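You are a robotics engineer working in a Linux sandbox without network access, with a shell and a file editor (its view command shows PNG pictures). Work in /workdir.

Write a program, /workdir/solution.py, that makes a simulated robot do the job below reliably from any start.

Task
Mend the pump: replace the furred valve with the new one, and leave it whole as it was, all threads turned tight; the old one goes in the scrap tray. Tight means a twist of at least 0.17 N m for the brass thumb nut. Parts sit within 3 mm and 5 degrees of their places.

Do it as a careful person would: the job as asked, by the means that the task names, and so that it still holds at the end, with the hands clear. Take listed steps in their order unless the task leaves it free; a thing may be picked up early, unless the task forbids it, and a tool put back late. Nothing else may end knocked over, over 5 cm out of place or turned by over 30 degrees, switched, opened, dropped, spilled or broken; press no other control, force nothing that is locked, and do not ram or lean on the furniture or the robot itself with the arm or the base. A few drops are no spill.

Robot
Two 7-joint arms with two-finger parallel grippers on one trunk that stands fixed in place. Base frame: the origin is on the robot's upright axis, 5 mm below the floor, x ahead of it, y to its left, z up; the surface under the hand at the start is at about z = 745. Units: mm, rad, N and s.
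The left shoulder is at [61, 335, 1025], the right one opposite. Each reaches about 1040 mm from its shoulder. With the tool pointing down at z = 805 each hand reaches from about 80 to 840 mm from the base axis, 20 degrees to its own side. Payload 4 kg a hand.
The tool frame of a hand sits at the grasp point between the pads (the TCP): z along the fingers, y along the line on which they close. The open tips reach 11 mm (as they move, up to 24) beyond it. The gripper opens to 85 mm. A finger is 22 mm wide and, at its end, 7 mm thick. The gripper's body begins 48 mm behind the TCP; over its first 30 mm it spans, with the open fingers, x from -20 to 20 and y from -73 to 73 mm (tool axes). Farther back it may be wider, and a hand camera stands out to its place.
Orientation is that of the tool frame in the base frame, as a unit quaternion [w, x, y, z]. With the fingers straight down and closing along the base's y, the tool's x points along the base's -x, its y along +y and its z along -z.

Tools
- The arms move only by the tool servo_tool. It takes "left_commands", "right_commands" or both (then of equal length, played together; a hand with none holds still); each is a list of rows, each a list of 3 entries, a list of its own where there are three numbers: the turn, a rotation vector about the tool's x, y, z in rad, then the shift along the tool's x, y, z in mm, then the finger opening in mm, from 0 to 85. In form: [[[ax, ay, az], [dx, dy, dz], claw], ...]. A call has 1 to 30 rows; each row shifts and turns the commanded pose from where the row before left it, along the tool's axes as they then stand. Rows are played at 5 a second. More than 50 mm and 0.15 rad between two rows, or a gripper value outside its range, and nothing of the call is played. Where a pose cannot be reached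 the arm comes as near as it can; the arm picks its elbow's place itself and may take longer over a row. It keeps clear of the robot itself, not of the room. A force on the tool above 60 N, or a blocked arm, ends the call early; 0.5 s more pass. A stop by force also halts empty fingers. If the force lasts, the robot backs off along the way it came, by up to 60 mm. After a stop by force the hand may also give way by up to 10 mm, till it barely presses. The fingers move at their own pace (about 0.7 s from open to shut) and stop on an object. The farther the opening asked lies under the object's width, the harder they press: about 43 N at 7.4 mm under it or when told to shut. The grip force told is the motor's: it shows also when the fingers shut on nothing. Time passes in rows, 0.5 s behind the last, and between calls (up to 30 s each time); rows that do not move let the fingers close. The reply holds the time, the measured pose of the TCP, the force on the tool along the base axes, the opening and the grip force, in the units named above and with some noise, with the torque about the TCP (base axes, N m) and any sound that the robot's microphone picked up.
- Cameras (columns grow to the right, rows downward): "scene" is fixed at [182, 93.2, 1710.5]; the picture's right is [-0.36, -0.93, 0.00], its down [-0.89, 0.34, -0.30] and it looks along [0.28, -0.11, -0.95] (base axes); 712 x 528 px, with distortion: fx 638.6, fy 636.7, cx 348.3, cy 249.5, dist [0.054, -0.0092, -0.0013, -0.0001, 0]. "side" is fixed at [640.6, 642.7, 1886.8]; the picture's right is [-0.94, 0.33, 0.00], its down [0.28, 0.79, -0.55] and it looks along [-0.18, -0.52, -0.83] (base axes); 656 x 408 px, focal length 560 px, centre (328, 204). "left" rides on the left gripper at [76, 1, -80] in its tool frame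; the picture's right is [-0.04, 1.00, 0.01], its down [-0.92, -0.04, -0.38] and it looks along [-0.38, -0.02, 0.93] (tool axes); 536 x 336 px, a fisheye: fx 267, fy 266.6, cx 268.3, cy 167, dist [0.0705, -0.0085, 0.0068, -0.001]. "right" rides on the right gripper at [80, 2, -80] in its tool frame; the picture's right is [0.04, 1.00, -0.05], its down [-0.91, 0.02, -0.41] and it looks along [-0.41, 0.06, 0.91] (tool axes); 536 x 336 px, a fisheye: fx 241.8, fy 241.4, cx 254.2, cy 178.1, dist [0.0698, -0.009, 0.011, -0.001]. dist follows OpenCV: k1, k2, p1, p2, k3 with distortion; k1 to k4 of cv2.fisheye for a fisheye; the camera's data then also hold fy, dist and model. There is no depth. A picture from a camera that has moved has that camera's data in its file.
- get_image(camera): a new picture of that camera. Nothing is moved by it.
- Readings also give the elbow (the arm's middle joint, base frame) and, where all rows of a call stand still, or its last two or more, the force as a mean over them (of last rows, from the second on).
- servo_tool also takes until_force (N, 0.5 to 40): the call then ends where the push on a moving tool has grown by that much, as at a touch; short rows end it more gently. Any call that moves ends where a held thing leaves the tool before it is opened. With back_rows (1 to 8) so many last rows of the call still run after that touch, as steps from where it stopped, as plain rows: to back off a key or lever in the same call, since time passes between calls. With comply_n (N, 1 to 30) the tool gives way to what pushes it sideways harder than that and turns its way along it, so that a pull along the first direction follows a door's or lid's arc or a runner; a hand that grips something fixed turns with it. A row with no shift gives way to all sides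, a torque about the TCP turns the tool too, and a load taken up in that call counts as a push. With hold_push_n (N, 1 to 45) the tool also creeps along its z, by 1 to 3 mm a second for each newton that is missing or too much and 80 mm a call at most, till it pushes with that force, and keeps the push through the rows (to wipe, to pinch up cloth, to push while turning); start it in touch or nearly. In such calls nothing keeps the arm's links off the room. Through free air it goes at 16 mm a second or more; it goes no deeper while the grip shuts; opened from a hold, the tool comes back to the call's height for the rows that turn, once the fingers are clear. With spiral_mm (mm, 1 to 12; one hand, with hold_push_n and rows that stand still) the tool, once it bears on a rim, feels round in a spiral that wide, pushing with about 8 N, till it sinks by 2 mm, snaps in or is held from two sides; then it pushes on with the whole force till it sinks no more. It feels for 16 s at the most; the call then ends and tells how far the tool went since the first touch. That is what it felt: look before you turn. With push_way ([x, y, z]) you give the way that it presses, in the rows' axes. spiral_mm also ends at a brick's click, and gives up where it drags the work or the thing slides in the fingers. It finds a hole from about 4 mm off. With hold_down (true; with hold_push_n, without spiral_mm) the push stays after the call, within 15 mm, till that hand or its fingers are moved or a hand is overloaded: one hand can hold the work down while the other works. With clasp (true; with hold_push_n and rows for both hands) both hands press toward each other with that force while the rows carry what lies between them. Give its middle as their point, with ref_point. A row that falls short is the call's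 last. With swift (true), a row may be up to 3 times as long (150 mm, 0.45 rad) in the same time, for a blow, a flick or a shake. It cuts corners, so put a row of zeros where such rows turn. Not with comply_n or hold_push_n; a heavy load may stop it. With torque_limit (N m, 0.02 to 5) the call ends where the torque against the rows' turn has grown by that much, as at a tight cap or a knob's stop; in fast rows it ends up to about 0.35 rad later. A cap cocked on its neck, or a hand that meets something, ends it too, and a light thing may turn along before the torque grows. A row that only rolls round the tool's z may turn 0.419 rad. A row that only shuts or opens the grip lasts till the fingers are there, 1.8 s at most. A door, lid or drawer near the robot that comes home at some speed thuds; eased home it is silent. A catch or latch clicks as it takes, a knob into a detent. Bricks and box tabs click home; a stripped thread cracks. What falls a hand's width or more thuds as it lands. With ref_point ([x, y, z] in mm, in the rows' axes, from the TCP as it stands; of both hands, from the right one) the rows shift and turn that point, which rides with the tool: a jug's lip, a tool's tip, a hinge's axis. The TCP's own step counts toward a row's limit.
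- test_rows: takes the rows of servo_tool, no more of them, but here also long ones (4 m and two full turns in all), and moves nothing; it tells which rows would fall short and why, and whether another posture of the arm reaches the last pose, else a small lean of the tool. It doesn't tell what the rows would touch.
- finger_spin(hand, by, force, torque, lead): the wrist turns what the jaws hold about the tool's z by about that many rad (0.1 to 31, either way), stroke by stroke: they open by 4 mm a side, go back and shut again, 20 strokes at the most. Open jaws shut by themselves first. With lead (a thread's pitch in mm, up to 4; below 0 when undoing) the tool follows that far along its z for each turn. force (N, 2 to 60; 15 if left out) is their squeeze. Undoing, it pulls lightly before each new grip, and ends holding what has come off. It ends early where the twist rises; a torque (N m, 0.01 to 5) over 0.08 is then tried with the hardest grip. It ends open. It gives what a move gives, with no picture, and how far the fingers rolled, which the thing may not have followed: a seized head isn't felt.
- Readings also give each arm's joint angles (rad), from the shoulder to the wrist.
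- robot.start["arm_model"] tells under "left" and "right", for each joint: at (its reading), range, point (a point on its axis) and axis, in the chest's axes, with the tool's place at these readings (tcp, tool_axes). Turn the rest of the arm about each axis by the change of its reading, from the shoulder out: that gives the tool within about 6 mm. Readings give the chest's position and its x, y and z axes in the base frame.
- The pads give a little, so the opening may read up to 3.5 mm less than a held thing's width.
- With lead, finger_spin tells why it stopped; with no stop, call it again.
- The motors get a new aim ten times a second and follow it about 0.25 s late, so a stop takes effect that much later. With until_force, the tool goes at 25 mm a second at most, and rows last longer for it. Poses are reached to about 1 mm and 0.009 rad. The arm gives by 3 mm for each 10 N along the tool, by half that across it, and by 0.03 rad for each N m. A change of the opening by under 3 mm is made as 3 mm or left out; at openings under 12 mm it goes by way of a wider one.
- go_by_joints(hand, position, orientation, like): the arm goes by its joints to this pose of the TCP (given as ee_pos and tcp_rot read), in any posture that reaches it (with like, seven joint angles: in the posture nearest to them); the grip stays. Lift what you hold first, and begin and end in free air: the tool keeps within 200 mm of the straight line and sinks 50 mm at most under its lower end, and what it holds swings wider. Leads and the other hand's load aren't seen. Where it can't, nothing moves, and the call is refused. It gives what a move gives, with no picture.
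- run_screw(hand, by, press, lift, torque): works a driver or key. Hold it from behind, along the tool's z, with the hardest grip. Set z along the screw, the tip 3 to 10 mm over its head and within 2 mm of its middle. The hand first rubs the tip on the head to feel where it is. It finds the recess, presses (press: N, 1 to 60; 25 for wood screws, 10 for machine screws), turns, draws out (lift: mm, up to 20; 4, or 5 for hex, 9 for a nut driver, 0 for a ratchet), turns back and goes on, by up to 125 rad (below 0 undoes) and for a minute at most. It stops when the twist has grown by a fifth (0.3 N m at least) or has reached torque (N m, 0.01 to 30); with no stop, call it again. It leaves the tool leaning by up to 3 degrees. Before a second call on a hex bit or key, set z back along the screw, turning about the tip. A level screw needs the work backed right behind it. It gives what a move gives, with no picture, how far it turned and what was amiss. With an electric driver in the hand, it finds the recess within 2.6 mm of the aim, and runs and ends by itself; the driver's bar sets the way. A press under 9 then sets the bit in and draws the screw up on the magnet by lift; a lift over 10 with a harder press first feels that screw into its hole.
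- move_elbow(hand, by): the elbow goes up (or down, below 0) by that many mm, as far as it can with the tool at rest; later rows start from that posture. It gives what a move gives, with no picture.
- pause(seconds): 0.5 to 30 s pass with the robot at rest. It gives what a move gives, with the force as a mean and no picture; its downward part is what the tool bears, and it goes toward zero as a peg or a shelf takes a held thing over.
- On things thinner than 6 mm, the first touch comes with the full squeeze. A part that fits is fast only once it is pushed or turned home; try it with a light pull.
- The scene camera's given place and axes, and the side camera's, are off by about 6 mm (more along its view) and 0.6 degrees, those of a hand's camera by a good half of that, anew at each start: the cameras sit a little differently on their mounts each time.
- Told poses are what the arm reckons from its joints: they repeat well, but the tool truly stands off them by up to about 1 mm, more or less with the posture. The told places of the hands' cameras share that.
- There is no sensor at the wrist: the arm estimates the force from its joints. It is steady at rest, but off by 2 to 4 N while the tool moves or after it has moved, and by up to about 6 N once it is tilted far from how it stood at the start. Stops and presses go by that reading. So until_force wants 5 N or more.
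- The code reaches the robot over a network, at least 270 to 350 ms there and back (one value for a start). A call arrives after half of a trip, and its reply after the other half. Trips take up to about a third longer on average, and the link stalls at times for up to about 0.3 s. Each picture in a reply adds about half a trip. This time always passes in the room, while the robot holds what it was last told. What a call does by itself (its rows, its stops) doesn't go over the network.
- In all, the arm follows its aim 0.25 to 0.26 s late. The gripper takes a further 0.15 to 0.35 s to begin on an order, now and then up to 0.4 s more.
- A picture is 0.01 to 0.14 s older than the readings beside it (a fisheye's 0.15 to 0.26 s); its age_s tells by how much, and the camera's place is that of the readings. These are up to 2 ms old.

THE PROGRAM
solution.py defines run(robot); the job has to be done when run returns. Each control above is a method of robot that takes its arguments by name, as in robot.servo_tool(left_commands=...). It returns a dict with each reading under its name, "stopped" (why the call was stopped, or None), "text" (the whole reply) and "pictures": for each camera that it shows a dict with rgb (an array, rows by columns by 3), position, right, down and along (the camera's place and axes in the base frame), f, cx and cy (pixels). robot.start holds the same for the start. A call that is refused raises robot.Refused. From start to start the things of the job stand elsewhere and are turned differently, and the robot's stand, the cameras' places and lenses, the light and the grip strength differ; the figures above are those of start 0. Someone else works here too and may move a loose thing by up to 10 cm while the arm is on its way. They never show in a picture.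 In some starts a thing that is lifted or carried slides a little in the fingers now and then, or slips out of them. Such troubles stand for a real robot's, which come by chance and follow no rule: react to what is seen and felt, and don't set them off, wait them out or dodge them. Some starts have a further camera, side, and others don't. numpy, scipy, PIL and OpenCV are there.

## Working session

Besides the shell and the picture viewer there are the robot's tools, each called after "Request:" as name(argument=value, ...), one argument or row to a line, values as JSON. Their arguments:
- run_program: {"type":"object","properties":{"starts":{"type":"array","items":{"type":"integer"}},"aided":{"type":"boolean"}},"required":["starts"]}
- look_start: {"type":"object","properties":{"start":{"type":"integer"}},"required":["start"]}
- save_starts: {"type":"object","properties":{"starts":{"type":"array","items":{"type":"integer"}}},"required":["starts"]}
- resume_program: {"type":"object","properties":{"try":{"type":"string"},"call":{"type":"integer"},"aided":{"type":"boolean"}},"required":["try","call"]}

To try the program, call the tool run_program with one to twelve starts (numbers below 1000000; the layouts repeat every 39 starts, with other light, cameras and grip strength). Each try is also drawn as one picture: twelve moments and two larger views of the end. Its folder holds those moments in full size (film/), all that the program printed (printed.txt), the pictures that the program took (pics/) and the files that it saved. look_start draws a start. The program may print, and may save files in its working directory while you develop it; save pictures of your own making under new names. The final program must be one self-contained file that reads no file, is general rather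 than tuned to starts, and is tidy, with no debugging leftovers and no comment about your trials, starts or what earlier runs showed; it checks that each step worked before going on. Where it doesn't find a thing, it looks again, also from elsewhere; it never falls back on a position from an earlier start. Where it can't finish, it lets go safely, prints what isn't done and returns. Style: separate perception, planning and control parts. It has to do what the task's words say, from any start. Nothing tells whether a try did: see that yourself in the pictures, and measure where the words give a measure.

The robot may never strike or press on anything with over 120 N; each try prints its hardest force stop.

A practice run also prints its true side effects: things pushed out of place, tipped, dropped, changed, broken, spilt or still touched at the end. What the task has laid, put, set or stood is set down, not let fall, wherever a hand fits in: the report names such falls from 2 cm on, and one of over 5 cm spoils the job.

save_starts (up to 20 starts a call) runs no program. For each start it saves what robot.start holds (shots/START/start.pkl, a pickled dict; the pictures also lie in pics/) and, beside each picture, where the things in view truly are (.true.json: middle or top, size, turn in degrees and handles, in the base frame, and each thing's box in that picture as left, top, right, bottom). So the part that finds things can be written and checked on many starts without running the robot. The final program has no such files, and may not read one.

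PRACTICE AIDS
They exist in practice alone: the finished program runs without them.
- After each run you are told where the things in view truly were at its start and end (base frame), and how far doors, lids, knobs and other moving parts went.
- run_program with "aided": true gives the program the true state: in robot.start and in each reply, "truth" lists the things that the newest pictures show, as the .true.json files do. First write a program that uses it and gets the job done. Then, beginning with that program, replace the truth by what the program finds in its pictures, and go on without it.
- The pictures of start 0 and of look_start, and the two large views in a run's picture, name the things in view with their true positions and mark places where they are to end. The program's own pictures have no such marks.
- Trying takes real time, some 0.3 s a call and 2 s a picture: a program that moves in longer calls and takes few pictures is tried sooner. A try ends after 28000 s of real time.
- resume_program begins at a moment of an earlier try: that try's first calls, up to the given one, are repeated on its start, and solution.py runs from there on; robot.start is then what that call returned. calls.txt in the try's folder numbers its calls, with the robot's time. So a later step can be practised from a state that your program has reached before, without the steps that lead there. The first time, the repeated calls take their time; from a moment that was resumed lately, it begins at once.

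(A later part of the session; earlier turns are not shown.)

Request:
run_program(
  starts=[180,16,17,20,27,62,6,31],
  aided=true,
)

```text
start 180: the program ran to its end; ended at 473 s after 200 calls; force stops 0; side effects: none; picture: runs/024_start180/film.png
truly, at the start (base frame, mm): valve middle [390.0, 17.0, 750.0], turned -105.0 degrees; pump head middle [472.0, -4.0, 852.0], turned -99.0 degrees; brass thumb nut middle [510.0, -10.0, 852.0], turned 80.0 degrees; brass thumb nut middle [439.0, 40.0, 851.0], turned -99.0 degrees; brass thumb nut middle [427.0, -36.0, 851.0], turned -99.0 degrees; pump scrap top [593.0, 3.0, 742.0], turned 150.0 degrees; spacer tube middle [312.0, -261.0, 786.0], turned -73.0 degrees; spacer tube middle [327.0, -309.0, 786.0], turned -73.0 degrees; spacer tube middle [342.0, -356.0, 786.0], turned -73.0 degrees; spacer holder middle [327.0, -309.0, 751.0], turned -73.0 degrees; vent dome middle [551.0, -377.0, 759.0], turned -20.0 degrees; scrap tray middle [593.0, 3.0, 750.0], turned 150.0 degrees; sealing washer middle [242.0, -365.0, 742.0], turned -62.0 degrees; sealing washer middle [287.0, -400.0, 742.0], turned -64.0 degrees
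truly, at the end (base frame, mm): valve middle [390.0, 17.0, 750.0], turned -105.0 degrees; pump head middle [472.0, -4.0, 852.0], turned -99.0 degrees; brass thumb nut middle [380.0, 114.0, 745.0], turned -33.0 degrees; brass thumb nut middle [439.0, 40.0, 851.0], turned -99.0 degrees; brass thumb nut middle [427.0, -36.0, 851.0], turned -99.0 degrees; pump scrap top [593.0, 3.0, 742.0], turned 150.0 degrees; scrap tray middle [593.0, 3.0, 750.0], turned 150.0 degrees; spacer tube middle [312.0, -261.0, 786.0], turned -73.0 degrees; spacer tube middle [327.0, -309.0, 786.0], turned -73.0 degrees
 turned thumb nut [([443.0, 135.0, 750.0], 90)]
Setback: the right arm falls short of its aim.
Setback: the right arm falls short of its aim.
Setback: the right arm falls short of its aim.
Setback: the right arm falls short of its aim.
Traceback (most recent call last):
  File "solution.py", line 1811, in run
    try: _run(_Robot(robot))
         ~~~~^^^^^^^^^^^^^^^
  File "solution.py", line 1838, in _run
    print('RESULT',attempt(w,free_hand,lambda w:locate(w,part)),_state(w,part))
                                                                ~~~~~~^^^^^^^^
  File "solution.py", line 1816, in _state
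    h.hover(part.pose.foot,higher=40)
    ~~~~~~~^^^^^^^^^^^^^^^^^^^^^^^^^^
  File "solution.py", line 928, in hover
    self.travel(at_height(point, self.travel_height + higher), yaw,
    ~~~~~~~~~~~^^^^^^^^^^^^^^^^^^^^^^^^^^^^^^^^^^^^^^^^^^^^^^^^^^^^
  File "solution.py", line 924, in travel
    self.move(*legs)
    ~~~~~~~~~^^^^^^^
  File "solution.py", line 896, in move
    self.settle()
    ~~~~~~~~~~~^^
  File "solution.py", line 907, in settle
    raise Trouble(f'the {self.side} arm falls short of its aim')
<run_path>.Trouble: the right arm falls short of its aim

real 442 s, clock 473, calls 200

start 16: the program ran to its end; ended at 499 s after 216 calls; force stops 0; side effects: none; picture: runs/024_start16/film.png
truly, at the start (base frame, mm): valve middle [553.0, -67.0, 743.0], turned 74.0 degrees; pump head middle [584.0, 73.0, 848.0], turned -40.0 degrees; brass thumb nut middle [610.0, 104.0, 848.0], turned 85.0 degrees; brass thumb nut middle [529.0, 68.0, 847.0], turned 156.0 degrees; brass thumb nut middle [589.0, 17.0, 847.0], turned -40.0 degrees; pump scrap top [707.0, -32.0, 735.0], turned -31.0 degrees; scrap tray middle [707.0, -32.0, 743.0], turned -31.0 degrees; spacer tube middle [777.0, -170.0, 781.0], turned -23.0 degrees
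truly, at the end (base frame, mm): valve middle [472.0, -15.0, 743.0], turned 74.0 degrees; pump head middle [584.0, 73.0, 848.0], turned -40.0 degrees; brass thumb nut middle [455.0, 143.0, 738.0], turned -72.0 degrees; brass thumb nut middle [529.0, 68.0, 847.0], turned 156.0 degrees; brass thumb nut middle [589.0, 17.0, 847.0], turned -40.0 degrees; pump scrap top [707.0, -32.0, 735.0], turned -31.0 degrees; white plug middle [431.0, 537.0, 737.0], turned -40.0 degrees; red plug middle [485.0, 492.0, 737.0], turned -40.0 degrees
 turned thumb nut [([523.0, 191.0, 743.0], 90)]
 turned thumb nut [([455.0, 143.0, 738.0], 0)]
Setback: the thumb nut had toppled over.
RESULT True [([455.0, 143.0, 738.0], 0)]
topple failed the fingers missed the new valve
RESULT True [([472.0, -15.0, 743.0], 0)]
real 439 s, clock 498, calls 216

start 17: the program ran to its end; ended at 573 s after 249 calls; force stops 0; side effects: none; picture: runs/024_start17/film.png
truly, at the start (base frame, mm): valve middle [494.0, 126.0, 757.0], turned 166.0 degrees; pump head middle [579.0, 2.0, 857.0], turned -76.0 degrees; brass thumb nut middle [616.0, 11.0, 856.0], turned 178.0 degrees; brass thumb nut middle [534.0, 30.0, 856.0], turned -76.0 degrees; brass thumb nut middle [551.0, -43.0, 856.0], turned -76.0 degrees; pump scrap top [572.0, -159.0, 750.0], turned 146.0 degrees; spacer tube middle [603.0, -304.0, 796.0], turned -76.0 degrees; scrap tray middle [572.0, -159.0, 758.0], turned 146.0 degrees; spacer tube middle [615.0, -354.0, 796.0], turned -76.0 degrees; sealing washer middle [533.0, -338.0, 750.0], turned -55.0 degrees
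truly, at the end (base frame, mm): valve middle [406.0, 181.0, 757.0], turned 177.0 degrees; pump head middle [579.0, 2.0, 857.0], turned -76.0 degrees; brass thumb nut middle [460.0, -157.0, 753.0], turned -155.0 degrees; brass thumb nut middle [534.0, 30.0, 856.0], turned -76.0 degrees; brass thumb nut middle [551.0, -43.0, 856.0], turned -76.0 degrees; pump scrap top [572.0, -159.0, 750.0], turned 146.0 degrees; sealing washer middle [529.0, -538.0, 750.0], turned -66.0 degrees; thumb nut middle [611.0, -552.0, 753.0], turned -96.0 degrees; spacer tube middle [627.0, -405.0, 796.0], turned -76.0 degrees; sealing washer middle [524.0, -390.0, 750.0], turned -77.0 degrees; spacer tube middle [615.0, -354.0, 796.0], turned -76.0 degrees; sealing washer middle [533.0, -338.0, 750.0], turned -55.0 degrees; spacer tube middle [603.0, -304.0, 796.0], turned -76.0 degrees; spacer holder middle [615.0, -354.0, 759.0], turned -76.0 degrees
 turned thumb nut [([469.0, -97.0, 758.0], 90)]
 turned thumb nut [([460.0, -157.0, 753.0], 0)]
Setback: the thumb nut had toppled over.
RESULT True [([460.0, -157.0, 753.0], 0)]
 dropped [([406.0, 181.0, 757.0], 0)]
RESULT True [([406.0, 181.0, 757.0], 0)]
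real 479 s, clock 573, calls 249

start 20: the program ran to its end; ended at 364 s after 145 calls; force stops 0; side effects: none; picture: runs/024_start20/film.png
truly, at the start (base frame, mm): valve middle [628.0, 159.0, 746.0], turned 141.0 degrees; pump head middle [673.0, 1.0, 851.0], turned -57.0 degrees; brass thumb nut middle [706.0, 23.0, 850.0], turned -143.0 degrees; brass thumb nut middle [618.0, 11.0, 849.0], turned -57.0 degrees; brass thumb nut middle [661.0, -54.0, 851.0], turned 110.0 degrees; pump scrap top [706.0, -160.0, 738.0], turned 97.0 degrees
truly, at the end (base frame, mm): valve middle [544.0, -66.0, 746.0], turned 122.0 degrees; pump head middle [673.0, 1.0, 851.0], turned -57.0 degrees; brass thumb nut middle [722.0, 200.0, 741.0], turned -161.0 degrees; brass thumb nut middle [618.0, 11.0, 849.0], turned -57.0 degrees; brass thumb nut middle [661.0, -54.0, 851.0], turned 110.0 degrees; pump scrap top [706.0, -160.0, 738.0], turned 97.0 degrees; white plug middle [658.0, 489.0, 740.0], turned -57.0 degrees; red plug middle [697.0, 430.0, 740.0], turned -57.0 degrees
 turned thumb nut [([722.0, 200.0, 741.0], 0)]
RESULT True [([722.0, 200.0, 741.0], 0)]
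topple failed the new valve is no longer where it was
RESULT True [([544.0, -66.0, 746.0], 0)]
real 334 s, clock 364, calls 145

start 27: the program ran to its end; ended at 1837 s after 837 calls; force stops 0; side effects: pump nut0 on the floor; picture: runs/024_start27/film.png
truly, at the start (base frame, mm): valve middle [430.0, 111.0, 751.0], turned 162.0 degrees; pump head middle [494.0, -54.0, 852.0], turned -76.0 degrees; brass thumb nut middle [531.0, -44.0, 850.0], turned -76.0 degrees; brass thumb nut middle [447.0, -27.0, 852.0], turned -179.0 degrees; brass thumb nut middle [466.0, -99.0, 851.0], turned -61.0 degrees; pump scrap top [610.0, -57.0, 743.0], turned 178.0 degrees; spacer tube middle [504.0, -306.0, 788.0], turned -74.0 degrees; spacer tube middle [518.0, -354.0, 788.0], turned -74.0 degrees; spacer tube middle [532.0, -402.0, 788.0], turned -74.0 degrees; spacer holder middle [518.0, -354.0, 752.0], turned -74.0 degrees; sealing washer middle [457.0, -412.0, 744.0], turned -121.0 degrees; vent dome middle [687.0, -383.0, 760.0], turned 0.0 degrees; sealing washer middle [430.0, -519.0, 744.0], turned -63.0 degrees; sealing washer middle [499.0, -550.0, 744.0], turned -103.0 degrees; scrap tray middle [610.0, -57.0, 751.0], turned 178.0 degrees; red plug middle [658.0, 344.0, 746.0], turned -76.0 degrees
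truly, at the end (base frame, mm): valve middle [425.0, 19.0, 751.0], turned 143.0 degrees; pump head middle [494.0, -54.0, 852.0], turned -76.0 degrees; brass thumb nut middle [3.0, 1596.0, 11.0], turned -73.0 degrees; brass thumb nut middle [447.0, -27.0, 852.0], turned -179.0 degrees; brass thumb nut middle [466.0, -99.0, 851.0], turned -61.0 degrees; pump scrap top [610.0, -57.0, 743.0], turned 178.0 degrees; thumb nut middle [464.0, -604.0, 747.0], turned -58.0 degrees; sealing washer middle [430.0, -519.0, 744.0], turned -63.0 degrees; sealing washer middle [499.0, -550.0, 744.0], turned -103.0 degrees; spacer tube middle [532.0, -402.0, 788.0], turned -74.0 degrees; sealing washer middle [457.0, -412.0, 744.0], turned -121.0 degrees; spacer tube middle [518.0, -354.0, 788.0], turned -74.0 degrees; vent base middle [642.0, -580.0, 788.0], turned -28.0 degrees; spacer tube middle [504.0, -306.0, 788.0], turned -74.0 degrees; spacer holder middle [518.0, -354.0, 752.0], turned -74.0 degrees; white plug middle [641.0, 412.0, 746.0], turned -76.0 degrees
Setback: the thumb nut slipped out of the fingers.
Setback: the thumb nut is not to be seen.
Setback: the thumb nut is not to be seen.
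Setback: the thumb nut is not to be seen.
topple failed the thumb nut is not to be seen
Setback: the thumb nut is not to be seen.
Setback: the thumb nut is not to be seen.
Setback: the thumb nut is not to be seen.
Setback: the thumb nut is not to be seen.
RESULT False []
 dropped [([425.0, 19.0, 751.0], 0)]
RESULT True [([425.0, 19.0, 751.0], 0)]
real 1489 s, clock 1837, calls 837

start 62: the program ran to its end; ended at 384 s after 155 calls; force stops 0; side effects: none; picture: runs/024_start62/film.png
truly, at the start (base frame, mm): valve middle [389.0, -12.0, 755.0], turned -95.0 degrees; pump head middle [506.0, -22.0, 858.0], turned -57.0 degrees; brass thumb nut middle [539.0, 0.0, 856.0], turned -57.0 degrees; brass thumb nut middle [452.0, -11.0, 856.0], turned -57.0 degrees; brass thumb nut middle [494.0, -75.0, 858.0], turned -15.0 degrees; pump scrap top [594.0, 97.0, 747.0], turned -92.0 degrees; scrap tray middle [594.0, 97.0, 755.0], turned -92.0 degrees; spacer tube middle [638.0, -335.0, 788.0], turned -35.0 degrees; spacer tube middle [676.0, -362.0, 788.0], turned -35.0 degrees; red plug middle [533.0, 408.0, 749.0], turned -57.0 degrees
truly, at the end (base frame, mm): valve middle [410.0, 78.0, 755.0], turned -95.0 degrees; pump head middle [506.0, -21.0, 858.0], turned -57.0 degrees; brass thumb nut middle [643.0, -91.0, 750.0], turned -1.0 degrees; brass thumb nut middle [452.0, -11.0, 856.0], turned -57.0 degrees; brass thumb nut middle [494.0, -75.0, 858.0], turned -15.0 degrees; pump scrap top [594.0, 97.0, 747.0], turned -92.0 degrees; white plug middle [494.0, 467.0, 749.0], turned -57.0 degrees; red plug middle [533.0, 408.0, 749.0], turned -57.0 degrees; sealing washer middle [641.0, -520.0, 747.0], turned -38.0 degrees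; sealing washer middle [600.0, -409.0, 747.0], turned -24.0 degrees; sealing washer middle [664.0, -470.0, 747.0], turned -72.0 degrees; spacer tube middle [638.0, -335.0, 788.0], turned -35.0 degrees; spacer tube middle [676.0, -362.0, 788.0], turned -35.0 degrees; spacer tube middle [714.0, -388.0, 788.0], turned -35.0 degrees; thumb nut middle [755.0, -586.0, 750.0], turned -115.0 degrees
 turned thumb nut [([643.0, -91.0, 750.0], 0)]
RESULT True [([643.0, -91.0, 750.0], 0)]
topple failed the right arm falls short of its aim
Setback: the right arm falls short of its aim.
RESULT True [([410.0, 78.0, 755.0], 0)]
real 379 s, clock 384, calls 155

start 6: the program ran to its end; ended at 551 s after 244 calls; force stops 0; side effects: none; picture: runs/024_start6/film.png
truly, at the start (base frame, mm): valve middle [428.0, 21.0, 750.0], turned -141.0 degrees; pump head middle [495.0, -59.0, 852.0], turned -99.0 degrees; brass thumb nut middle [533.0, -65.0, 851.0], turned -99.0 degrees; brass thumb nut middle [463.0, -15.0, 851.0], turned -99.0 degrees; brass thumb nut middle [451.0, -90.0, 851.0], turned -99.0 degrees; pump scrap top [584.0, -171.0, 743.0], turned 131.0 degrees; spacer tube middle [373.0, -404.0, 786.0], turned -96.0 degrees; spacer tube middle [368.0, -453.0, 786.0], turned -96.0 degrees; sealing washer middle [275.0, -352.0, 743.0], turned -125.0 degrees; scrap tray middle [584.0, -171.0, 751.0], turned 131.0 degrees; spacer tube middle [362.0, -501.0, 786.0], turned -96.0 degrees
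truly, at the end (base frame, mm): 
 turned thumb nut [([559.0, 51.0, 751.0], 90)]
 turned thumb nut []
Setback: the thumb nut had toppled over.
RESULT True []
 dropped []
RESULT True []
real 522 s, clock 551, calls 244

start 31: the program ran to its end; ended at 342 s after 150 calls; force stops 0; side effects: none; picture: runs/024_start31/film.png
truly, at the start (base frame, mm): valve middle [457.0, 195.0, 743.0], turned 70.0 degrees; pump head middle [431.0, 27.0, 842.0], turned -86.0 degrees; brass thumb nut middle [468.0, 30.0, 841.0], turned -169.0 degrees; brass thumb nut middle [390.0, 61.0, 841.0], turned -86.0 degrees; brass thumb nut middle [396.0, -12.0, 841.0], turned -86.0 degrees; pump scrap top [425.0, -143.0, 736.0], turned -85.0 degrees; spacer tube middle [404.0, -253.0, 778.0], turned -91.0 degrees; spacer tube middle [404.0, -300.0, 778.0], turned -91.0 degrees; scrap tray middle [425.0, -143.0, 744.0], turned -85.0 degrees; spacer tube middle [403.0, -347.0, 778.0], turned -91.0 degrees; spacer holder middle [404.0, -300.0, 744.0], turned -91.0 degrees; vent dome middle [551.0, -279.0, 751.0], turned -87.0 degrees; red plug middle [660.0, 391.0, 739.0], turned -86.0 degrees; sealing washer middle [288.0, -328.0, 736.0], turned -48.0 degrees; white plug middle [655.0, 461.0, 739.0], turned -86.0 degrees; sealing washer middle [329.0, -370.0, 736.0], turned -121.0 degrees
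truly, at the end (base frame, mm): valve middle [417.0, 176.0, 743.0], turned 72.0 degrees; pump head middle [431.0, 27.0, 842.0], turned -86.0 degrees; brass thumb nut middle [540.0, 183.0, 739.0], turned -163.0 degrees; brass thumb nut middle [390.0, 61.0, 841.0], turned -86.0 degrees; brass thumb nut middle [396.0, -12.0, 841.0], turned -86.0 degrees; pump scrap top [425.0, -143.0, 736.0], turned -85.0 degrees; thumb nut middle [382.0, -567.0, 740.0], turned -114.0 degrees; vent base middle [523.0, -519.0, 781.0], turned -122.0 degrees; sealing washer middle [312.0, -489.0, 736.0], turned -72.0 degrees; spacer tube middle [403.0, -347.0, 778.0], turned -91.0 degrees; fan wheel middle [461.0, -794.0, 743.0], turned -86.0 degrees; spacer tube middle [404.0, -300.0, 778.0], turned -91.0 degrees; sealing washer middle [329.0, -370.0, 736.0], turned -121.0 degrees; white plug middle [655.0, 461.0, 739.0], turned -86.0 degrees; fly screen middle [628.0, -794.0, 768.0], turned -63.0 degrees; spacer holder middle [404.0, -300.0, 744.0], turned -91.0 degrees
topple failed the thumb nut slipped out of the fingers
RESULT True [([540.0, 183.0, 739.0], 0)]
 dropped [([417.0, 176.0, 743.0], 0)]
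RESULT True [([417.0, 176.0, 743.0], 0)]
real 335 s, clock 342, calls 150
```

```bash
cd /workdir && wc -l src/*.py && cat src/a_head.py src/c_planning.py
```

```text
  142 src/a_head.py
  395 src/b_perception.py
  204 src/c_planning.py
 1006 src/d_control.py
 1747 total
"""Mend the pump: swap its furred valve for the new one and close it up again.

Lengths are in mm, angles in rad, places in the robot's base frame. A hand's
"tip" is the point midway between its finger ends. Its yaw is 0 when it points
down with its camera on the side of the robot; a tilt swings the wrist over to
the camera's side.
"""
import math
from dataclasses import dataclass, replace
from functools import partial
from typing import Callable, Optional

import cv2
import numpy as np
from scipy import ndimage
from scipy.optimize import least_squares
from scipy.spatial.transform import Rotation

UP = np.array([0.0, 0.0, 1.0])
TAU = 2 * math.pi


class Trouble(Exception):
    """A step did not work out."""


def rotation(vector):
    return Rotation.from_rotvec(vector).as_matrix()


def wrap(angle, period=TAU):
    return (angle + period / 2) % period - period / 2


def heading(angle):
    """Level unit vector, or one for each angle."""
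    return np.stack([np.cos(angle), np.sin(angle), np.zeros_like(angle)], -1)


def around(count):
    return np.arange(count) * TAU / count


def bearing(vector):
    return math.atan2(vector[1], vector[0])


def apart(a, b):
    """Distance as seen from above."""
    return np.linalg.norm(np.asarray(a)[..., :2] - np.asarray(b)[..., :2], axis=-1)


def at_height(point, z):
    return np.array([point[0], point[1], z], float)


# ---------------------------------------------------------------------------
# The things of the job, at their nominal size
# ---------------------------------------------------------------------------

ROUGH_BENCH = np.array([550.0, 0.0, 745.0])     # where the search begins

# Heights over the bench in the assembled pump.
SEAT_HEIGHT = 86.0
BODY_HEIGHT = 92.0
PLATE_HEIGHT = 105.3
THREAD_START = 111.6       # of the foot of a nut that has just caught
STUD_HEIGHT = 114.0
KNOB_HEIGHT = 136.2

BODY_RADIUS = 38.5
LUG_RADIUS = 12.0
BARB_REACH = 68.0
LUGS = 48.3 * heading(np.radians([0.0, 128.0, -128.0]))
THREAD_PITCH = 1.0

TRAY_SIZE = (99.0, 124.0)
TRAY_HEIGHT = 24.0
TRAY_FLOOR = 4.0


def brass_tone(rgb):
    return np.minimum(rgb[..., 0], 1.3 * rgb[..., 1]) - rgb[..., 2]


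def light_tone(rgb):
    return rgb[..., :2].mean(-1)


def blue_tone(rgb):
    return np.maximum(rgb[..., 2] - rgb[..., 0], 0)


def white_tone(rgb):
    """High on white, low on red, whatever the shade."""
    return 100 * np.minimum((rgb[..., 1] + 5) / (rgb[..., 0] + 5), 1)


@dataclass(frozen=True)
class Shape:
    """A loose part. It is known by round marks (holes or dots) on a level face."""
    name: str
    tone: Callable          # high on the face, low in a mark
    marks: np.ndarray       # their places, from the part's axis
    mark_radius: float
    rings: tuple            # the face shows at these distances from a mark
    face: float             # height of the face over the part's foot
    height: float
    radius: float
    grip_width: float
    grip_height: float      # of the finger tips over the foot
    symmetry: float         # it looks the same when turned by this
    least_score: float      # of a sighting that is worth a closer look
    least_yellow: float     # the share by which its green exceeds its blue, from any side

    def scaled(self, scale):
        lengths = ('marks', 'mark_radius', 'face', 'height', 'radius', 'grip_width', 'grip_height')
        return replace(self, rings=tuple(scale * ring for ring in self.rings),
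                       **{name: scale * getattr(self, name) for name in lengths})

    def by_rim(self):
        """The shape as it is gripped when it has toppled over."""
        width = 1.95 * self.radius
        return replace(self, height=width, grip_width=width, grip_height=0.0)

    def marks_at(self, foot, yaw):
        return foot + self.face * UP + self.marks @ rotation(yaw * UP).T


NUT = Shape('thumb nut', light_tone, np.zeros((1, 3)), mark_radius=2.8, rings=(6.0, 8.5),
            face=14.3, height=14.3, radius=12.0, grip_width=23.4, grip_height=2.0,
            symmetry=TAU / 12, least_score=0.35, least_yellow=0.15)
NUT_ON_STUD = replace(NUT, tone=brass_tone)
HEAD = Shape('pump head', blue_tone, LUGS, mark_radius=3.3, rings=(7.0,),
             face=13.3, height=44.2, radius=BARB_REACH, grip_width=26.8, grip_height=19.0,
             symmetry=TAU, least_score=0.2, least_yellow=-1.0)
NEW_VALVE = Shape('new valve', white_tone, 17.3 * heading(around(6) + TAU / 12), mark_radius=6.7,
                  rings=(8.6,), face=11.5, height=23.2, radius=27.0, grip_width=13.5,
                  grip_height=13.7, symmetry=TAU / 6, least_score=0.11, least_yellow=-0.1)
OLD_VALVE = replace(NEW_VALVE, name='furred valve', tone=brass_tone, grip_height=14.2)


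# ---------------------------------------------------------------------------
# Planning
# ---------------------------------------------------------------------------

TIP_LENGTH = 24.0           # from the TCP to the ends of nearly shut fingers
FINGER_WIDTH = 22.0
WRIST_LENGTH = 333.5        # from the finger ends to the wrist joint
ARM_LENGTH = 731.0          # from the shoulder to the wrist joint, just short of straight
ARM_FOLDED = 270.0
YAW_RANGE = 2.75            # either side of the wrist's middle position
POINTING_DOWN = np.diag([-1.0, 1.0, -1.0])
GRIP_PLAY = 10.0            # how much wider than a part the fingers open
GRIP_TILTS = (0.0, 0.2, 0.35, 0.5)      # tilted further, the camera would meet the bench
TURNED_TILT = -0.7          # of a hand that has turned a toppled part over


@dataclass
class Pump:
    """The pump as one arm has measured it."""
    foot: np.ndarray
    yaw: float
    scale: float
    studs: np.ndarray

    def level(self, height):
        return self.foot[2] + self.scale * height

    def on_axis(self, height):
        return at_height(self.foot, self.level(height))

    def on_stud(self, index, height):
        return at_height(self.studs[index], self.level(height))

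    def columns(self, closed):
        """Upright cylinders (x, y, radius, bottom, top) that enclose the pump."""
        top = PLATE_HEIGHT + NUT.height + 3 if closed else STUD_HEIGHT
        columns = [(self.foot, BODY_RADIUS, 0, PLATE_HEIGHT)]
        columns += [(stud, LUG_RADIUS, 70, top) for stud in self.studs]
        if closed:
            barbs = self.foot + (BARB_REACH - 10) * heading(self.yaw + np.radians([90, -90]))
            columns += [(barb, 12, BODY_HEIGHT, PLATE_HEIGHT) for barb in barbs]
            columns += [(self.foot, HEAD.grip_width / 2, 0, KNOB_HEIGHT)]
        return [(*place[:2], self.scale * radius, self.level(low), self.level(high))
                for place, radius, low, high in columns]


@dataclass(eq=False)
class Part:
    shape: Shape
    pose: Pose                          # where it was last known to be
    fitted: bool = True                 # whether it sits in the pump
    fallen: bool = False                # whether it lies as it fell
    spot: Optional[np.ndarray] = None   # its place on the bench

    def columns(self, foot):
        x, y, z = foot
        return [(x, y, self.shape.radius, z, z + self.shape.face),
                (x, y, self.shape.grip_width / 2, z, z + self.shape.height)]


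def hand_axes(yaw, tilt):
    return rotation(yaw * UP) @ rotation([0, -tilt, 0]) @ POINTING_DOWN


class Reach:
    """What one arm can get at, and how its hand has to stand there."""

    def __init__(self, side):
        self.sign = 1 if side == 'left' else -1
        self.shoulder = np.array([60.0, 330.0 * self.sign, 1025.0])
        self.rest = np.array([430.0, 580.0 * self.sign, 1040.0])

    def span(self, tips):
        return np.linalg.norm(tips + WRIST_LENGTH * UP - self.shoulder, axis=-1)

    def shortfall(self, tips):
        """By how much the upright hand fails to reach these places."""
        span = self.span(tips)
        return np.maximum(0, np.maximum(span - ARM_LENGTH, ARM_FOLDED - span))

    def middle_yaw(self, tip):
        return bearing(tip - self.shoulder) + self.sign * math.pi

    def nearest_yaw(self, tip, yaw):
        """The yaw in the wrist's range that faces most nearly the given way."""
        middle = self.middle_yaw(tip)
        return middle + np.clip(wrap(yaw - middle), -YAW_RANGE, YAW_RANGE)

    def lean(self, tip, pointing):
        """The turn by which a hand that points this way has to lean over to get so far."""
        way = tip - self.shoulder
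        length = np.linalg.norm(way)
        cosine = (length ** 2 + WRIST_LENGTH ** 2 - ARM_LENGTH ** 2) / (2 * length * WRIST_LENGTH)
        angle = math.acos(pointing @ way / length) - math.acos(np.clip(cosine, -1, 1))
        pivot = np.cross(pointing, way)
        return max(0.0, angle) * pivot / np.linalg.norm(pivot)

    def axes(self, tip, yaw, tilt):
        axes = hand_axes(yaw, tilt)
        return rotation(self.lean(tip, axes[:, 2])) @ axes

    def strain(self, tip, yaw, tilt):
        """High where the wrist is twisted too far, or tilted too far along the arm."""
        twist, pointing = abs(yaw - self.middle_yaw(tip)), hand_axes(yaw, tilt)[:, 2]
        along_arm = abs(pointing @ heading(bearing(tip - self.shoulder)))
        return (twist + 1000 * max(0, twist - YAW_RANGE) + 1000 * max(0, along_arm - 0.5)
                + 300 * np.linalg.norm(self.lean(tip, pointing)))

    def least_turn(self, tip, yaw, symmetry, start):
        """Of the yaws that are like this one, the nearest to `start` in the wrist's range."""
        middle = self.middle_yaw(tip)
        spare = max(0.0, YAW_RANGE - symmetry / 2)
        start = np.clip(start, middle - spare, middle + spare)
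        return start + wrap(yaw - start, symmetry)


def hand_spheres(tip, axes, opening):
    """Middles and radii of spheres that enclose fingers, wrist and camera."""
    half = opening / 2
    fingers = ((half + 2, 10, 9), (half + 5, 30, 12), (half + 16, 55, 18), (40, 85, 22))
    wrist = [(0, 0, -125, 42), (0, 0, -170, 46), (0, 0, -240, 60)]
    camera = [(80, 0, -112, 25), (75, 0, -185, 45)]
    spheres = np.array(wrist + camera + [(0, side * y, -back, radius)
                                         for side in (1, -1) for y, back, radius in fingers])
    return tip + spheres[:, :3] @ axes.T, spheres[:, 3]


def grip_point(shape, foot, tilt):
    """Where the tip goes to grip a part. The corners of tilted fingers need more height."""
    return foot + (shape.grip_height + FINGER_WIDTH / 2 * abs(math.sin(tilt))) * UP


def marks_hidden(shape, turn):
    """How badly a part that is held at this turn against the hand hides its marks."""
    facing = -shape.marks @ heading(-turn) / (np.linalg.norm(shape.marks[0]) + 1e-9)
    return 1 - np.sort(facing)[-2:][0]


class Surroundings:
    """What a hand or a part has to keep clear of."""

    def __init__(self, bench, columns):
        self.bench, self.columns = bench, np.array(columns)

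    def stance_cost(self, reach, shape, foot, yaw, tilt):
        """High where the hand comes near a thing, hangs over unknown ground or is strained."""
        tip = grip_point(shape, foot, tilt)
        middles, radii = hand_spheres(tip, reach.axes(tip, yaw, tilt), shape.grip_width + GRIP_PLAY)
        across = apart(middles[:, None], self.columns) - self.columns[:, 2]
        z = middles[:, 2:]
        upward = np.maximum(self.columns[:, 3] - z, z - self.columns[:, 4])
        clearance = (np.hypot(np.maximum(across, 0), np.maximum(upward, 0)) - radii[:, None]).min()
        overhang = (radii - self.bench.value(self.bench.room, middles)).max()
        return (4 * max(0, 20 - clearance) + 30 * max(0, 5 - clearance) + 0.2 * max(0, overhang)
                + reach.strain(tip, yaw, tilt))

    def stance_to_grip(self, reach, part, dislike):
        """The best yaw and tilt for gripping a loose part; `dislike` rates a yaw besides."""
        shape, pose = part.shape, part.pose
        middle = reach.middle_yaw(pose.foot)

        def cost(stance):
            yaw, tilt = stance
            return (self.stance_cost(reach, shape, pose.foot, yaw, tilt) + dislike(yaw)
                    + 30 * marks_hidden(shape, pose.yaw - yaw) + 100 * (tilt > 0) + 100 * tilt)

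        yaws = middle + wrap(pose.yaw + around(12) - middle)
        return min(((yaw, tilt) for yaw in yaws for tilt in GRIP_TILTS), key=cost)

    def stance_to_turn_over(self, reach, part, way):
        """The best yaw and tilt for gripping a toppled part, to roll it on the same way."""
        middle = reach.middle_yaw(part.pose.foot)

        def cost(stance):
            yaw, tilt = stance
            return (self.stance_cost(reach, part.shape, part.pose.foot, yaw, tilt)
                    + 50 * abs(wrap(yaw - way)) - 150 * tilt)

        yaws = middle + wrap(part.pose.yaw + around(2) - middle)
        return min(((yaw, tilt) for yaw in yaws for tilt in GRIP_TILTS), key=cost)

    def yaw_to_set_down(self, reach, shape, foot, tilt, start):
        """The best yaw for setting a part down, for a hand that now has the yaw `start`."""
        middle = reach.middle_yaw(foot)
        return min(middle + wrap(start + around(36) - middle), key=lambda yaw:
                   self.stance_cost(reach, shape, foot, yaw, tilt) + 15 * abs(yaw - start))

    def parking_spot(self, radius, source, reaches):
        """Bare bench for a thing of this radius: roomy, off the edge, and near its source."""
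        points, room = self.bench.points, self.bench.room
        for column in self.columns:
            room = np.minimum(room, apart(points, column) - column[2])
        spare = room - max(radius, 30)
        cost = 2 * np.maximum(0, 25 - spare) + 0.25 * apart(points, source)
        cost -= 200 * self.bench.blur(self.bench.outline, 90)
        for reach, weight in zip(reaches, (10, 1)):
            low, high = (reach.shortfall(points + share * KNOB_HEIGHT * UP) for share in (0.7, 1.3))
            cost += weight * (low + 0.05 * high)
        cost[(spare < 3) | (apart(points, self.bench.centre) < 135)] = np.inf
        if not np.isfinite(cost.min()):
            raise Trouble('there is no free place on the bench')
        return points[np.unravel_index(np.argmin(cost), cost.shape)]
```

```bash
cd /workdir && sed -n 1,420p src/d_control.py
```

```text
# ---------------------------------------------------------------------------
# Control: one hand
# ---------------------------------------------------------------------------

SHUT, OPEN = 0.0, 85.0
TOUCH_FORCE = 5.0
ARM_GIVE = 1.2              # mm for each N, at the most
ROW_SHIFT, ROW_TURN, ROW_ROLL, CALL_ROWS = 48.0, 0.145, 0.41, 30    # what servo_tool takes


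@dataclass
class Leg:
    """One straight piece of a hand's way. What is left out stays as it is."""
    to: Optional[np.ndarray] = None
    rise: float = 0.0
    yaw: Optional[float] = None
    tilt: Optional[float] = None
    opening: Optional[float] = None
    pace: float = 35.0      # mm a row
    roll: float = 0.125     # rad a row


@dataclass
class Hold:
    """How a part sits in the fingers."""
    part: Part
    height: float           # of the tip over the part's foot
    turn: float             # of the part against the hand
    tilt: float             # that the hand needs to set the part down


class Hand:
    """Moves one hand and reads its senses."""

    def __init__(self, robot, side):
        self.robot, self.side, self.reach = robot, side, Reach(side)
        self.reply = robot.start
        self.opening = min(OPEN, self.width)
        self.mount = np.zeros(6)
        self.pump = None
        self.hold = None
        self.adopt_pose()

    def reading(self, name):
        return np.array(self.reply[f'{self.side}_{name}'], float)

    @property
    def width(self):
        return float(self.reading('gripper_width'))

    @property
    def axes(self):
        return Rotation.from_quat(np.roll(self.reading('tcp_rot'), -1)).as_matrix()

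    @property
    def tip(self):
        return self.reading('ee_pos') + TIP_LENGTH * self.axes[:, 2]

    @property
    def yaw(self):
        turn = self.axes @ POINTING_DOWN
        yaw = math.atan2(turn[1, 0] - turn[0, 1], turn[0, 0] + turn[1, 1])
        rough = self.reach.middle_yaw(self.tip) - self.reach.sign * self.reading('joint angles')[6]
        return rough + wrap(yaw - rough)

    @property
    def is_folded(self):
        return self.reading('joint angles')[1] < 0

    @property
    def travel_height(self):
        """A height of the tip at which hand and load pass over everything."""
        if self.pump is None:
            return ROUGH_BENCH[2] + KNOB_HEIGHT + 50
        return self.pump.level(KNOB_HEIGHT) + (18 if self.hold else 30)

    def look(self):
        picture = self.robot.get_image(camera=self.side)['pictures'][self.side]
        return View(picture, self.mount, (self.tip, self.axes, self.width))

    def adopt_pose(self):
        """Take the measured pose for the aim: the commanded pose, from which rows count."""
        self.aim, self.aim_axes = self.reading('ee_pos'), self.axes
        self.goal, self.goal_yaw = self.tip, self.yaw
        upright = self.reach.axes(self.goal, self.goal_yaw, 0.0)
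        self.goal_tilt = -Rotation.from_matrix(upright.T @ self.axes).as_rotvec()[1]
        self.doubt = np.full(6, 2.0)    # of the aim, against that of one reading

    def rows_to(self, tip, yaw, tilt):
        """Rows that take the aim to this stance: one, if the limits allow it."""
        axes = self.reach.axes(tip, yaw, tilt)
        shift = tip - TIP_LENGTH * axes[:, 2] - self.aim
        turn = Rotation.from_matrix(self.aim_axes.T @ axes).as_rotvec()
        count = max(np.linalg.norm(shift) / ROW_SHIFT, np.linalg.norm(turn) / ROW_TURN, 1)
        if count > 1 and np.linalg.norm(shift) < 0.5 and np.linalg.norm(turn[:2]) < 0.004:
            turn[:2] = 0
            count = abs(turn[2]) / ROW_ROLL
        count, rows = math.ceil(count), []
        for _ in range(count):
            step = np.round(shift / count @ self.aim_axes, 1)   # as the robot rounds it
            rows.append([(turn / count).tolist(), step.tolist(), self.opening])
            self.aim = self.aim + self.aim_axes @ step
            self.aim_axes = self.aim_axes @ rotation(turn / count)
        self.goal, self.goal_yaw, self.goal_tilt = tip, yaw, tilt
        return rows

    def rows_for(self, leg):
        tip, yaw, tilt = self.goal, self.goal_yaw, self.goal_tilt
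        shift = (0 if leg.to is None else leg.to - tip) + leg.rise * UP
        roll = 0 if leg.yaw is None else leg.yaw - yaw
        swing = 0 if leg.tilt is None else leg.tilt - tilt
        self.opening = float(self.opening if leg.opening is None else leg.opening)
        count = math.ceil(max(np.linalg.norm(shift) / leg.pace, math.hypot(roll, swing) / leg.roll))
        if count == 0:
            return [[[0.0] * 3, [0.0] * 3, self.opening]]
        return [row for share in np.arange(1, count + 1) / count for row in
                self.rows_to(tip + share * shift, yaw + share * roll, tilt + share * swing)]

    def play(self, legs, **stop):
        """Send the legs to the robot; tell why it stopped early, if it did."""
        rows = [row for leg in legs for row in self.rows_for(leg)]
        for first in range(0, len(rows), CALL_ROWS):
            commands = {f'{self.side}_commands': rows[first:first + CALL_ROWS]}
            self.reply = self.robot.servo_tool(**commands, **stop)
            if self.reply['stopped'] or self.has_lost_hold():
                break
        return self.reply['stopped'] or ''

    def has_lost_hold(self):
        return (self.hold is not None and self.opening == SHUT
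                and self.width < 0.5 * self.hold.part.shape.grip_width)

    def move(self, *legs, bound=False, **stop):
        """Go along the legs; tell whether the stop that was asked for ended them.

        A bound hand is held off its aim by what it grips.
        """
        start = self.goal
        why = self.play(legs, **stop)
        if self.has_lost_hold():
            part, self.hold = self.hold.part, None
            self.adopt_pose()
            if not part.fitted:
                part.fallen, part.pose = True, Pose(at_height(self.tip, self.pump.foot[2]), 0.0)
            raise Trouble(f'the {part.shape.name} slipped out of the fingers')
        if 'asked' in why and 'until_force' in stop:
            way = (self.goal - start) / np.linalg.norm(self.goal - start)
            self.rows_to(start + way * (way @ (self.tip - start)), self.goal_yaw, self.goal_tilt)
            self.doubt[:3] += 3 * abs(way)
        elif why:
            self.adopt_pose()
            if 'asked' not in why:
                raise Trouble(why)
        elif not bound:
            self.settle()
        return bool(why)

    def settle(self):
        """Wait for a free hand to arrive, and keep the reckoning of its aim true."""
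        if np.linalg.norm(self.aim - self.reading('ee_pos')) > 1.5:
            self.move(Leg(), Leg(), bound=True)
        shift = self.reading('ee_pos') - self.aim
        turn = Rotation.from_matrix(self.aim_axes.T @ self.axes).as_rotvec()
        if np.linalg.norm(shift) > 5 or np.linalg.norm(turn) > 0.15:
            self.adopt_pose()
            raise Trouble(f'the {self.side} arm falls short of its aim')
        gain = self.doubt / (self.doubt + 1)
        self.aim = self.aim + gain[:3] * shift
        self.aim_axes = self.aim_axes @ rotation(gain[3:] * turn)
        self.doubt = gain + 0.02

    def travel(self, tip, yaw=None, tilt=0.0, opening=None):
        """Go to a place: up, across above everything, and down."""
        if yaw is None:
            middle = self.reach.middle_yaw(tip)
            yaw = np.clip(self.goal_yaw, middle - YAW_RANGE, middle + YAW_RANGE)
        height = self.travel_height
        legs = [Leg(to=at_height(tip, max(tip[2], height)), yaw=yaw, tilt=tilt, opening=opening)]
        if self.goal[2] < height - 2:
            legs = [Leg(to=at_height(self.goal, height), pace=30), Leg(), *legs]
        if tip[2] < height:
            legs = [*legs, Leg(), Leg(to=tip, pace=25)]
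        self.move(*legs)

    def hover(self, point, yaw=None, higher=0.0):
        """Go above a place to look at it; empty fingers open out of the picture."""
        self.travel(at_height(point, self.travel_height + higher), yaw,
                    opening=None if self.hold else OPEN)

    def approach(self, tip, pace=5.0, force=TOUCH_FORCE, near=0.0):
        """Go straight there, or till something is in the way; tell whether it was.

        The force reading wanders, so a stop that is not `near` counts only if it comes again.
        """
        left = math.inf
        while self.move(Leg(to=tip, pace=pace), until_force=force):
            before, left = left, np.linalg.norm(tip - self.goal)
            if left < near + 0.5 or left > before - 1:
                return True
        return False

    def feel(self, expected, slack, force=TOUCH_FORCE):
        """Go down till the hand bears on something; tell by how much that is too high."""
        depth = slack + ARM_GIVE * force
        if not self.approach(at_height(self.goal, expected - depth), 1.5, force, depth + slack):
            raise Trouble('nothing was felt under the hand')
        return self.tip[2] - expected

    def touch_top(self, point, slack, yaw=None):
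        """The height of what is at about this point, by the shut fingers."""
        self.travel(point + (slack + 4) * UP, yaw, opening=SHUT)
        return point[2] + self.feel(point[2], slack)

    def grip(self, part):
        """Shut the fingers; tell whether the part is between them."""
        shape, pose, opening = part.shape, part.pose, self.opening
        self.move(Leg(opening=SHUT), bound=True)
        if abs(self.width - shape.grip_width) > 3.5:
            self.move(Leg(opening=opening))
            return False
        self.hold = Hold(part, self.tip[2] - pose.foot[2], pose.yaw - self.yaw, self.goal_tilt)
        return True

    def release(self):
        self.move(Leg(opening=min(OPEN, self.width + GRIP_PLAY)), bound=True)
        self.hold = None

    def unfold(self):
        """Bring a shoulder that is bent over backward into the posture with the longer reach."""
        joints = self.reading('joint angles').tolist()
        like = [wrap(joints[0] + math.pi), -joints[1], wrap(joints[2] + math.pi), *joints[3:]]
        try:
            self.reply = self.robot.go_by_joints(
                hand=self.side, position=self.reading('ee_pos').tolist(),
                orientation=self.reading('tcp_rot').tolist(), like=like)
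        except self.robot.Refused:
            return
        self.adopt_pose()

    def rest(self):
        if np.linalg.norm(self.goal - self.reach.rest) > 5:
            self.travel(self.reach.rest)
        if self.is_folded:
            self.unfold()


# ---------------------------------------------------------------------------
# Control: the state of the work
# ---------------------------------------------------------------------------

class Work:
    """The two hands, of which one works at a time, and what is known of the things."""

    def __init__(self, robot):
        self.robot = robot
        self.hand, self.other_hand = Hand(robot, 'left'), Hand(robot, 'right')
        self.bench = self.tray = None
        self.nuts = []
        self.head = self.old_valve = self.new_valve = None
        self.blocked = []   # columns where something unseen stood in the way

    @property
    def pump(self):
        return self.hand.pump

    def use(self, hand):
        if hand is not self.hand:
            self.hand, self.other_hand = hand, self.hand
        self.other_hand.rest()
        if hand.is_folded:
            hand.rest()
        return hand

    def hand_for(self, *places):
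        """The hand that gets best at these places, the first above all; at a tie, that at work."""
        return min((self.hand, self.other_hand),
                   key=lambda hand: [round(hand.reach.shortfall(place) / 2) for place in places])

    def others(self, part):
        return [other for other in (*self.nuts, self.head, self.old_valve, self.new_valve)
                if other is not part]

    def surroundings(self, part):
        """What is in this part's way: the pump, the other parts and the places kept for them."""
        columns = self.pump.columns(self.head.fitted) + self.blocked
        for other in self.others(part):
            foot = other.spot if other.fitted else other.pose.foot
            if foot is not None:
                columns += other.columns(foot)
        return Surroundings(self.bench, columns)

    def parking_spot(self, part, next_hand):
        spot = self.surroundings(part).parking_spot(
            part.shape.radius, part.pose.foot, (next_hand.reach, self.hand.reach))
        return at_height(spot, self.pump.foot[2])

    def is_open(self, place):
        """Whether the place is on the open part of the bench, where a hand may hover."""
        return (self.bench.value(self.bench.outline, place)[0] > 0
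                or apart([self.pump.foot, self.tray.foot], place).min() < 80)

    def is_perched(self, part):
        """Whether a part has fallen onto something else than the bench."""
        return part.fallen and part.pose.foot[2] > self.pump.foot[2] + 2

    def facing_pump(self, place):
        """The yaw at which the camera sees this place from the side away from the pump."""
        return self.hand.reach.nearest_yaw(place, bearing(self.pump.foot - place))


# ---------------------------------------------------------------------------
# Control: finding things
# ---------------------------------------------------------------------------

SIGHT = 260.0               # how far to the side a hand's camera makes out a part
CAMERA_OFFSET = 70.0        # the tip is about this far beyond what lies under the camera

# Stances for looking at the nuts: twist of the wrist; height over them, way back and aside.
SURVEY = ((2.6, 110, 20, 0), (1.75, 40, 0, 25), (0.9, 110, 30, 0), (0.0, 40, 25, -20),
          (-0.9, 110, 30, 0), (-1.75, 40, -15, 0), (-2.6, 50, 20, 25))


def wide_views(work):
    """Sets of views of the whole bench: at the start, with the arms aside, from the hands."""
    robot, hands = work.robot, (work.hand, work.other_hand)
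    yield [View(picture) for picture in robot.start['pictures'].values()]
    for hand in hands:
        hand.rest()
    yield [View(robot.get_image(camera=name)['pictures'][name])
           for name in robot.start['pictures'] if name not in ('left', 'right')]
    for hand in hands:
        for x in (450, 600):
            place = np.array([x, 120 * hand.reach.sign, hand.reach.rest[2]])
            work.use(hand).travel(place, hand.reach.nearest_yaw(place, 0.0), opening=OPEN)
            yield [hand.look()]


def sight_pump(work):
    """Bring a hand over the pump, trying first where most cameras agree; tell its pose."""
    for views in wide_views(work):
        sightings = [pose for view in views for pose in find_pump(view, ROUGH_BENCH, 450)]
        for foot in (pose.foot for pose in agreed(sightings, 40)):
            hand = work.use(min((work.hand, work.other_hand), key=lambda h: h.reach.span(foot)))
            yaw = hand.reach.nearest_yaw(foot, 0.0)
            hand.travel(foot + 250 * UP - 20 * heading(yaw), yaw, opening=OPEN)
            for pose in find_pump(hand.look(), foot, 130):
                return pose
    raise Trouble('no pump is in sight')


def survey(hand, tops, felt):
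    """Look at the nuts from all round, to measure their tops and the hand's own camera."""
    middle = hand.reach.middle_yaw(tops.mean(0))
    way = math.copysign(1, hand.goal_yaw - middle)
    rays = []
    for twist, height, back, aside in SURVEY:
        yaw = middle + way * twist
        hand.travel(tops.mean(0) + rotation(yaw * UP) @ [-back, aside, height], yaw, opening=OPEN)
        view = hand.look()
        for index in np.flatnonzero(view.sees(tops)):
            point = centre_mark(view, NUT_ON_STUD, tops[index], 14)
            rays += [] if point is None else [Ray(view, index, point)]
        if rays:
            hand.mount, tops = calibrate(rays, tops, felt)
    counts = np.bincount([ray.index for ray in rays], minlength=len(tops))
    if counts.min() < 3 or typical_miss(rays, tops) > 1:
        hand.mount = np.zeros(6)
        raise Trouble('the thumb nuts could not be measured')
    return rays, tops


def measure_pump(work):
    """Find the pump, and get its place by sight and its heights by touch."""
    pose = sight_pump(work)
    hand = work.hand
    tops = HEAD.marks_at(pose.foot + (BODY_HEIGHT + NUT.face) * UP, pose.yaw)
    rays, tops = survey(hand, tops, {})
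    hand.mount, tops = calibrate(rays, tops, {1: hand.touch_top(tops[1], 12)})
    axis, yaw, scale = fit_lugs(tops)
    foot = at_height(axis, tops[:, 2].min() - scale * (PLATE_HEIGHT + NUT.face))
    hand.pump = Pump(foot, yaw, scale, tops)
    knob = hand.touch_top(hand.pump.on_axis(KNOB_HEIGHT), 4)
    views = list(dict.fromkeys(ray.view for ray in rays))
    work.bench = BenchMap(foot)
    for view in views:
        work.bench.add(view)
    spot = Surroundings(work.bench, hand.pump.columns(True)).parking_spot(0, foot, [hand.reach])
    bench = hand.touch_top(spot, 6, work.facing_pump(spot))
    hand.pump = Pump(at_height(axis, bench), yaw, (knob - bench) / KNOB_HEIGHT, tops)
    if abs(hand.pump.scale - scale) > 0.03:
        raise Trouble('the size of the pump as felt is not the one seen')
    take_stock(work, views)


def take_stock(work, views):
    """List the parts, with first guesses for the places of those that lie about."""
    pump = work.pump
    nut, head, old, new = (shape.scaled(pump.scale) for shape in (NUT, HEAD, OLD_VALVE, NEW_VALVE))

    def clearest(find):
        poses = [pose for view in views for pose in find(view)]
        return max(poses, key=lambda pose: pose.score, default=Pose(pump.foot, 0.0))

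    work.nuts = [Part(nut, Pose(top - nut.height * UP, 0.0)) for top in pump.studs]
    work.head = Part(head, Pose(pump.on_axis(BODY_HEIGHT), pump.yaw))
    work.old_valve = Part(old, Pose(pump.on_axis(SEAT_HEIGHT), pump.yaw))
    work.new_valve = Part(new, clearest(lambda view: find_parts(view, new, pump.foot, 300)), False)
    work.tray = clearest(lambda view: find_tray(view, pump.foot, 250))


def show_other_hand(work):
    """Let the other arm measure the pump too, since each reckons places a little differently."""
    pump = work.pump
    hand = work.use(work.other_hand)
    hand.pump = pump
    try:
        _, tops = survey(hand, pump.studs, dict(enumerate(pump.studs[:, 2])))
        axis, yaw, _ = fit_lugs(tops)
        knob = at_height(axis, pump.level(KNOB_HEIGHT))
        higher = 0.0 if hand.reach.shortfall(knob) > 5 else hand.touch_top(knob, 4) - knob[2]
```

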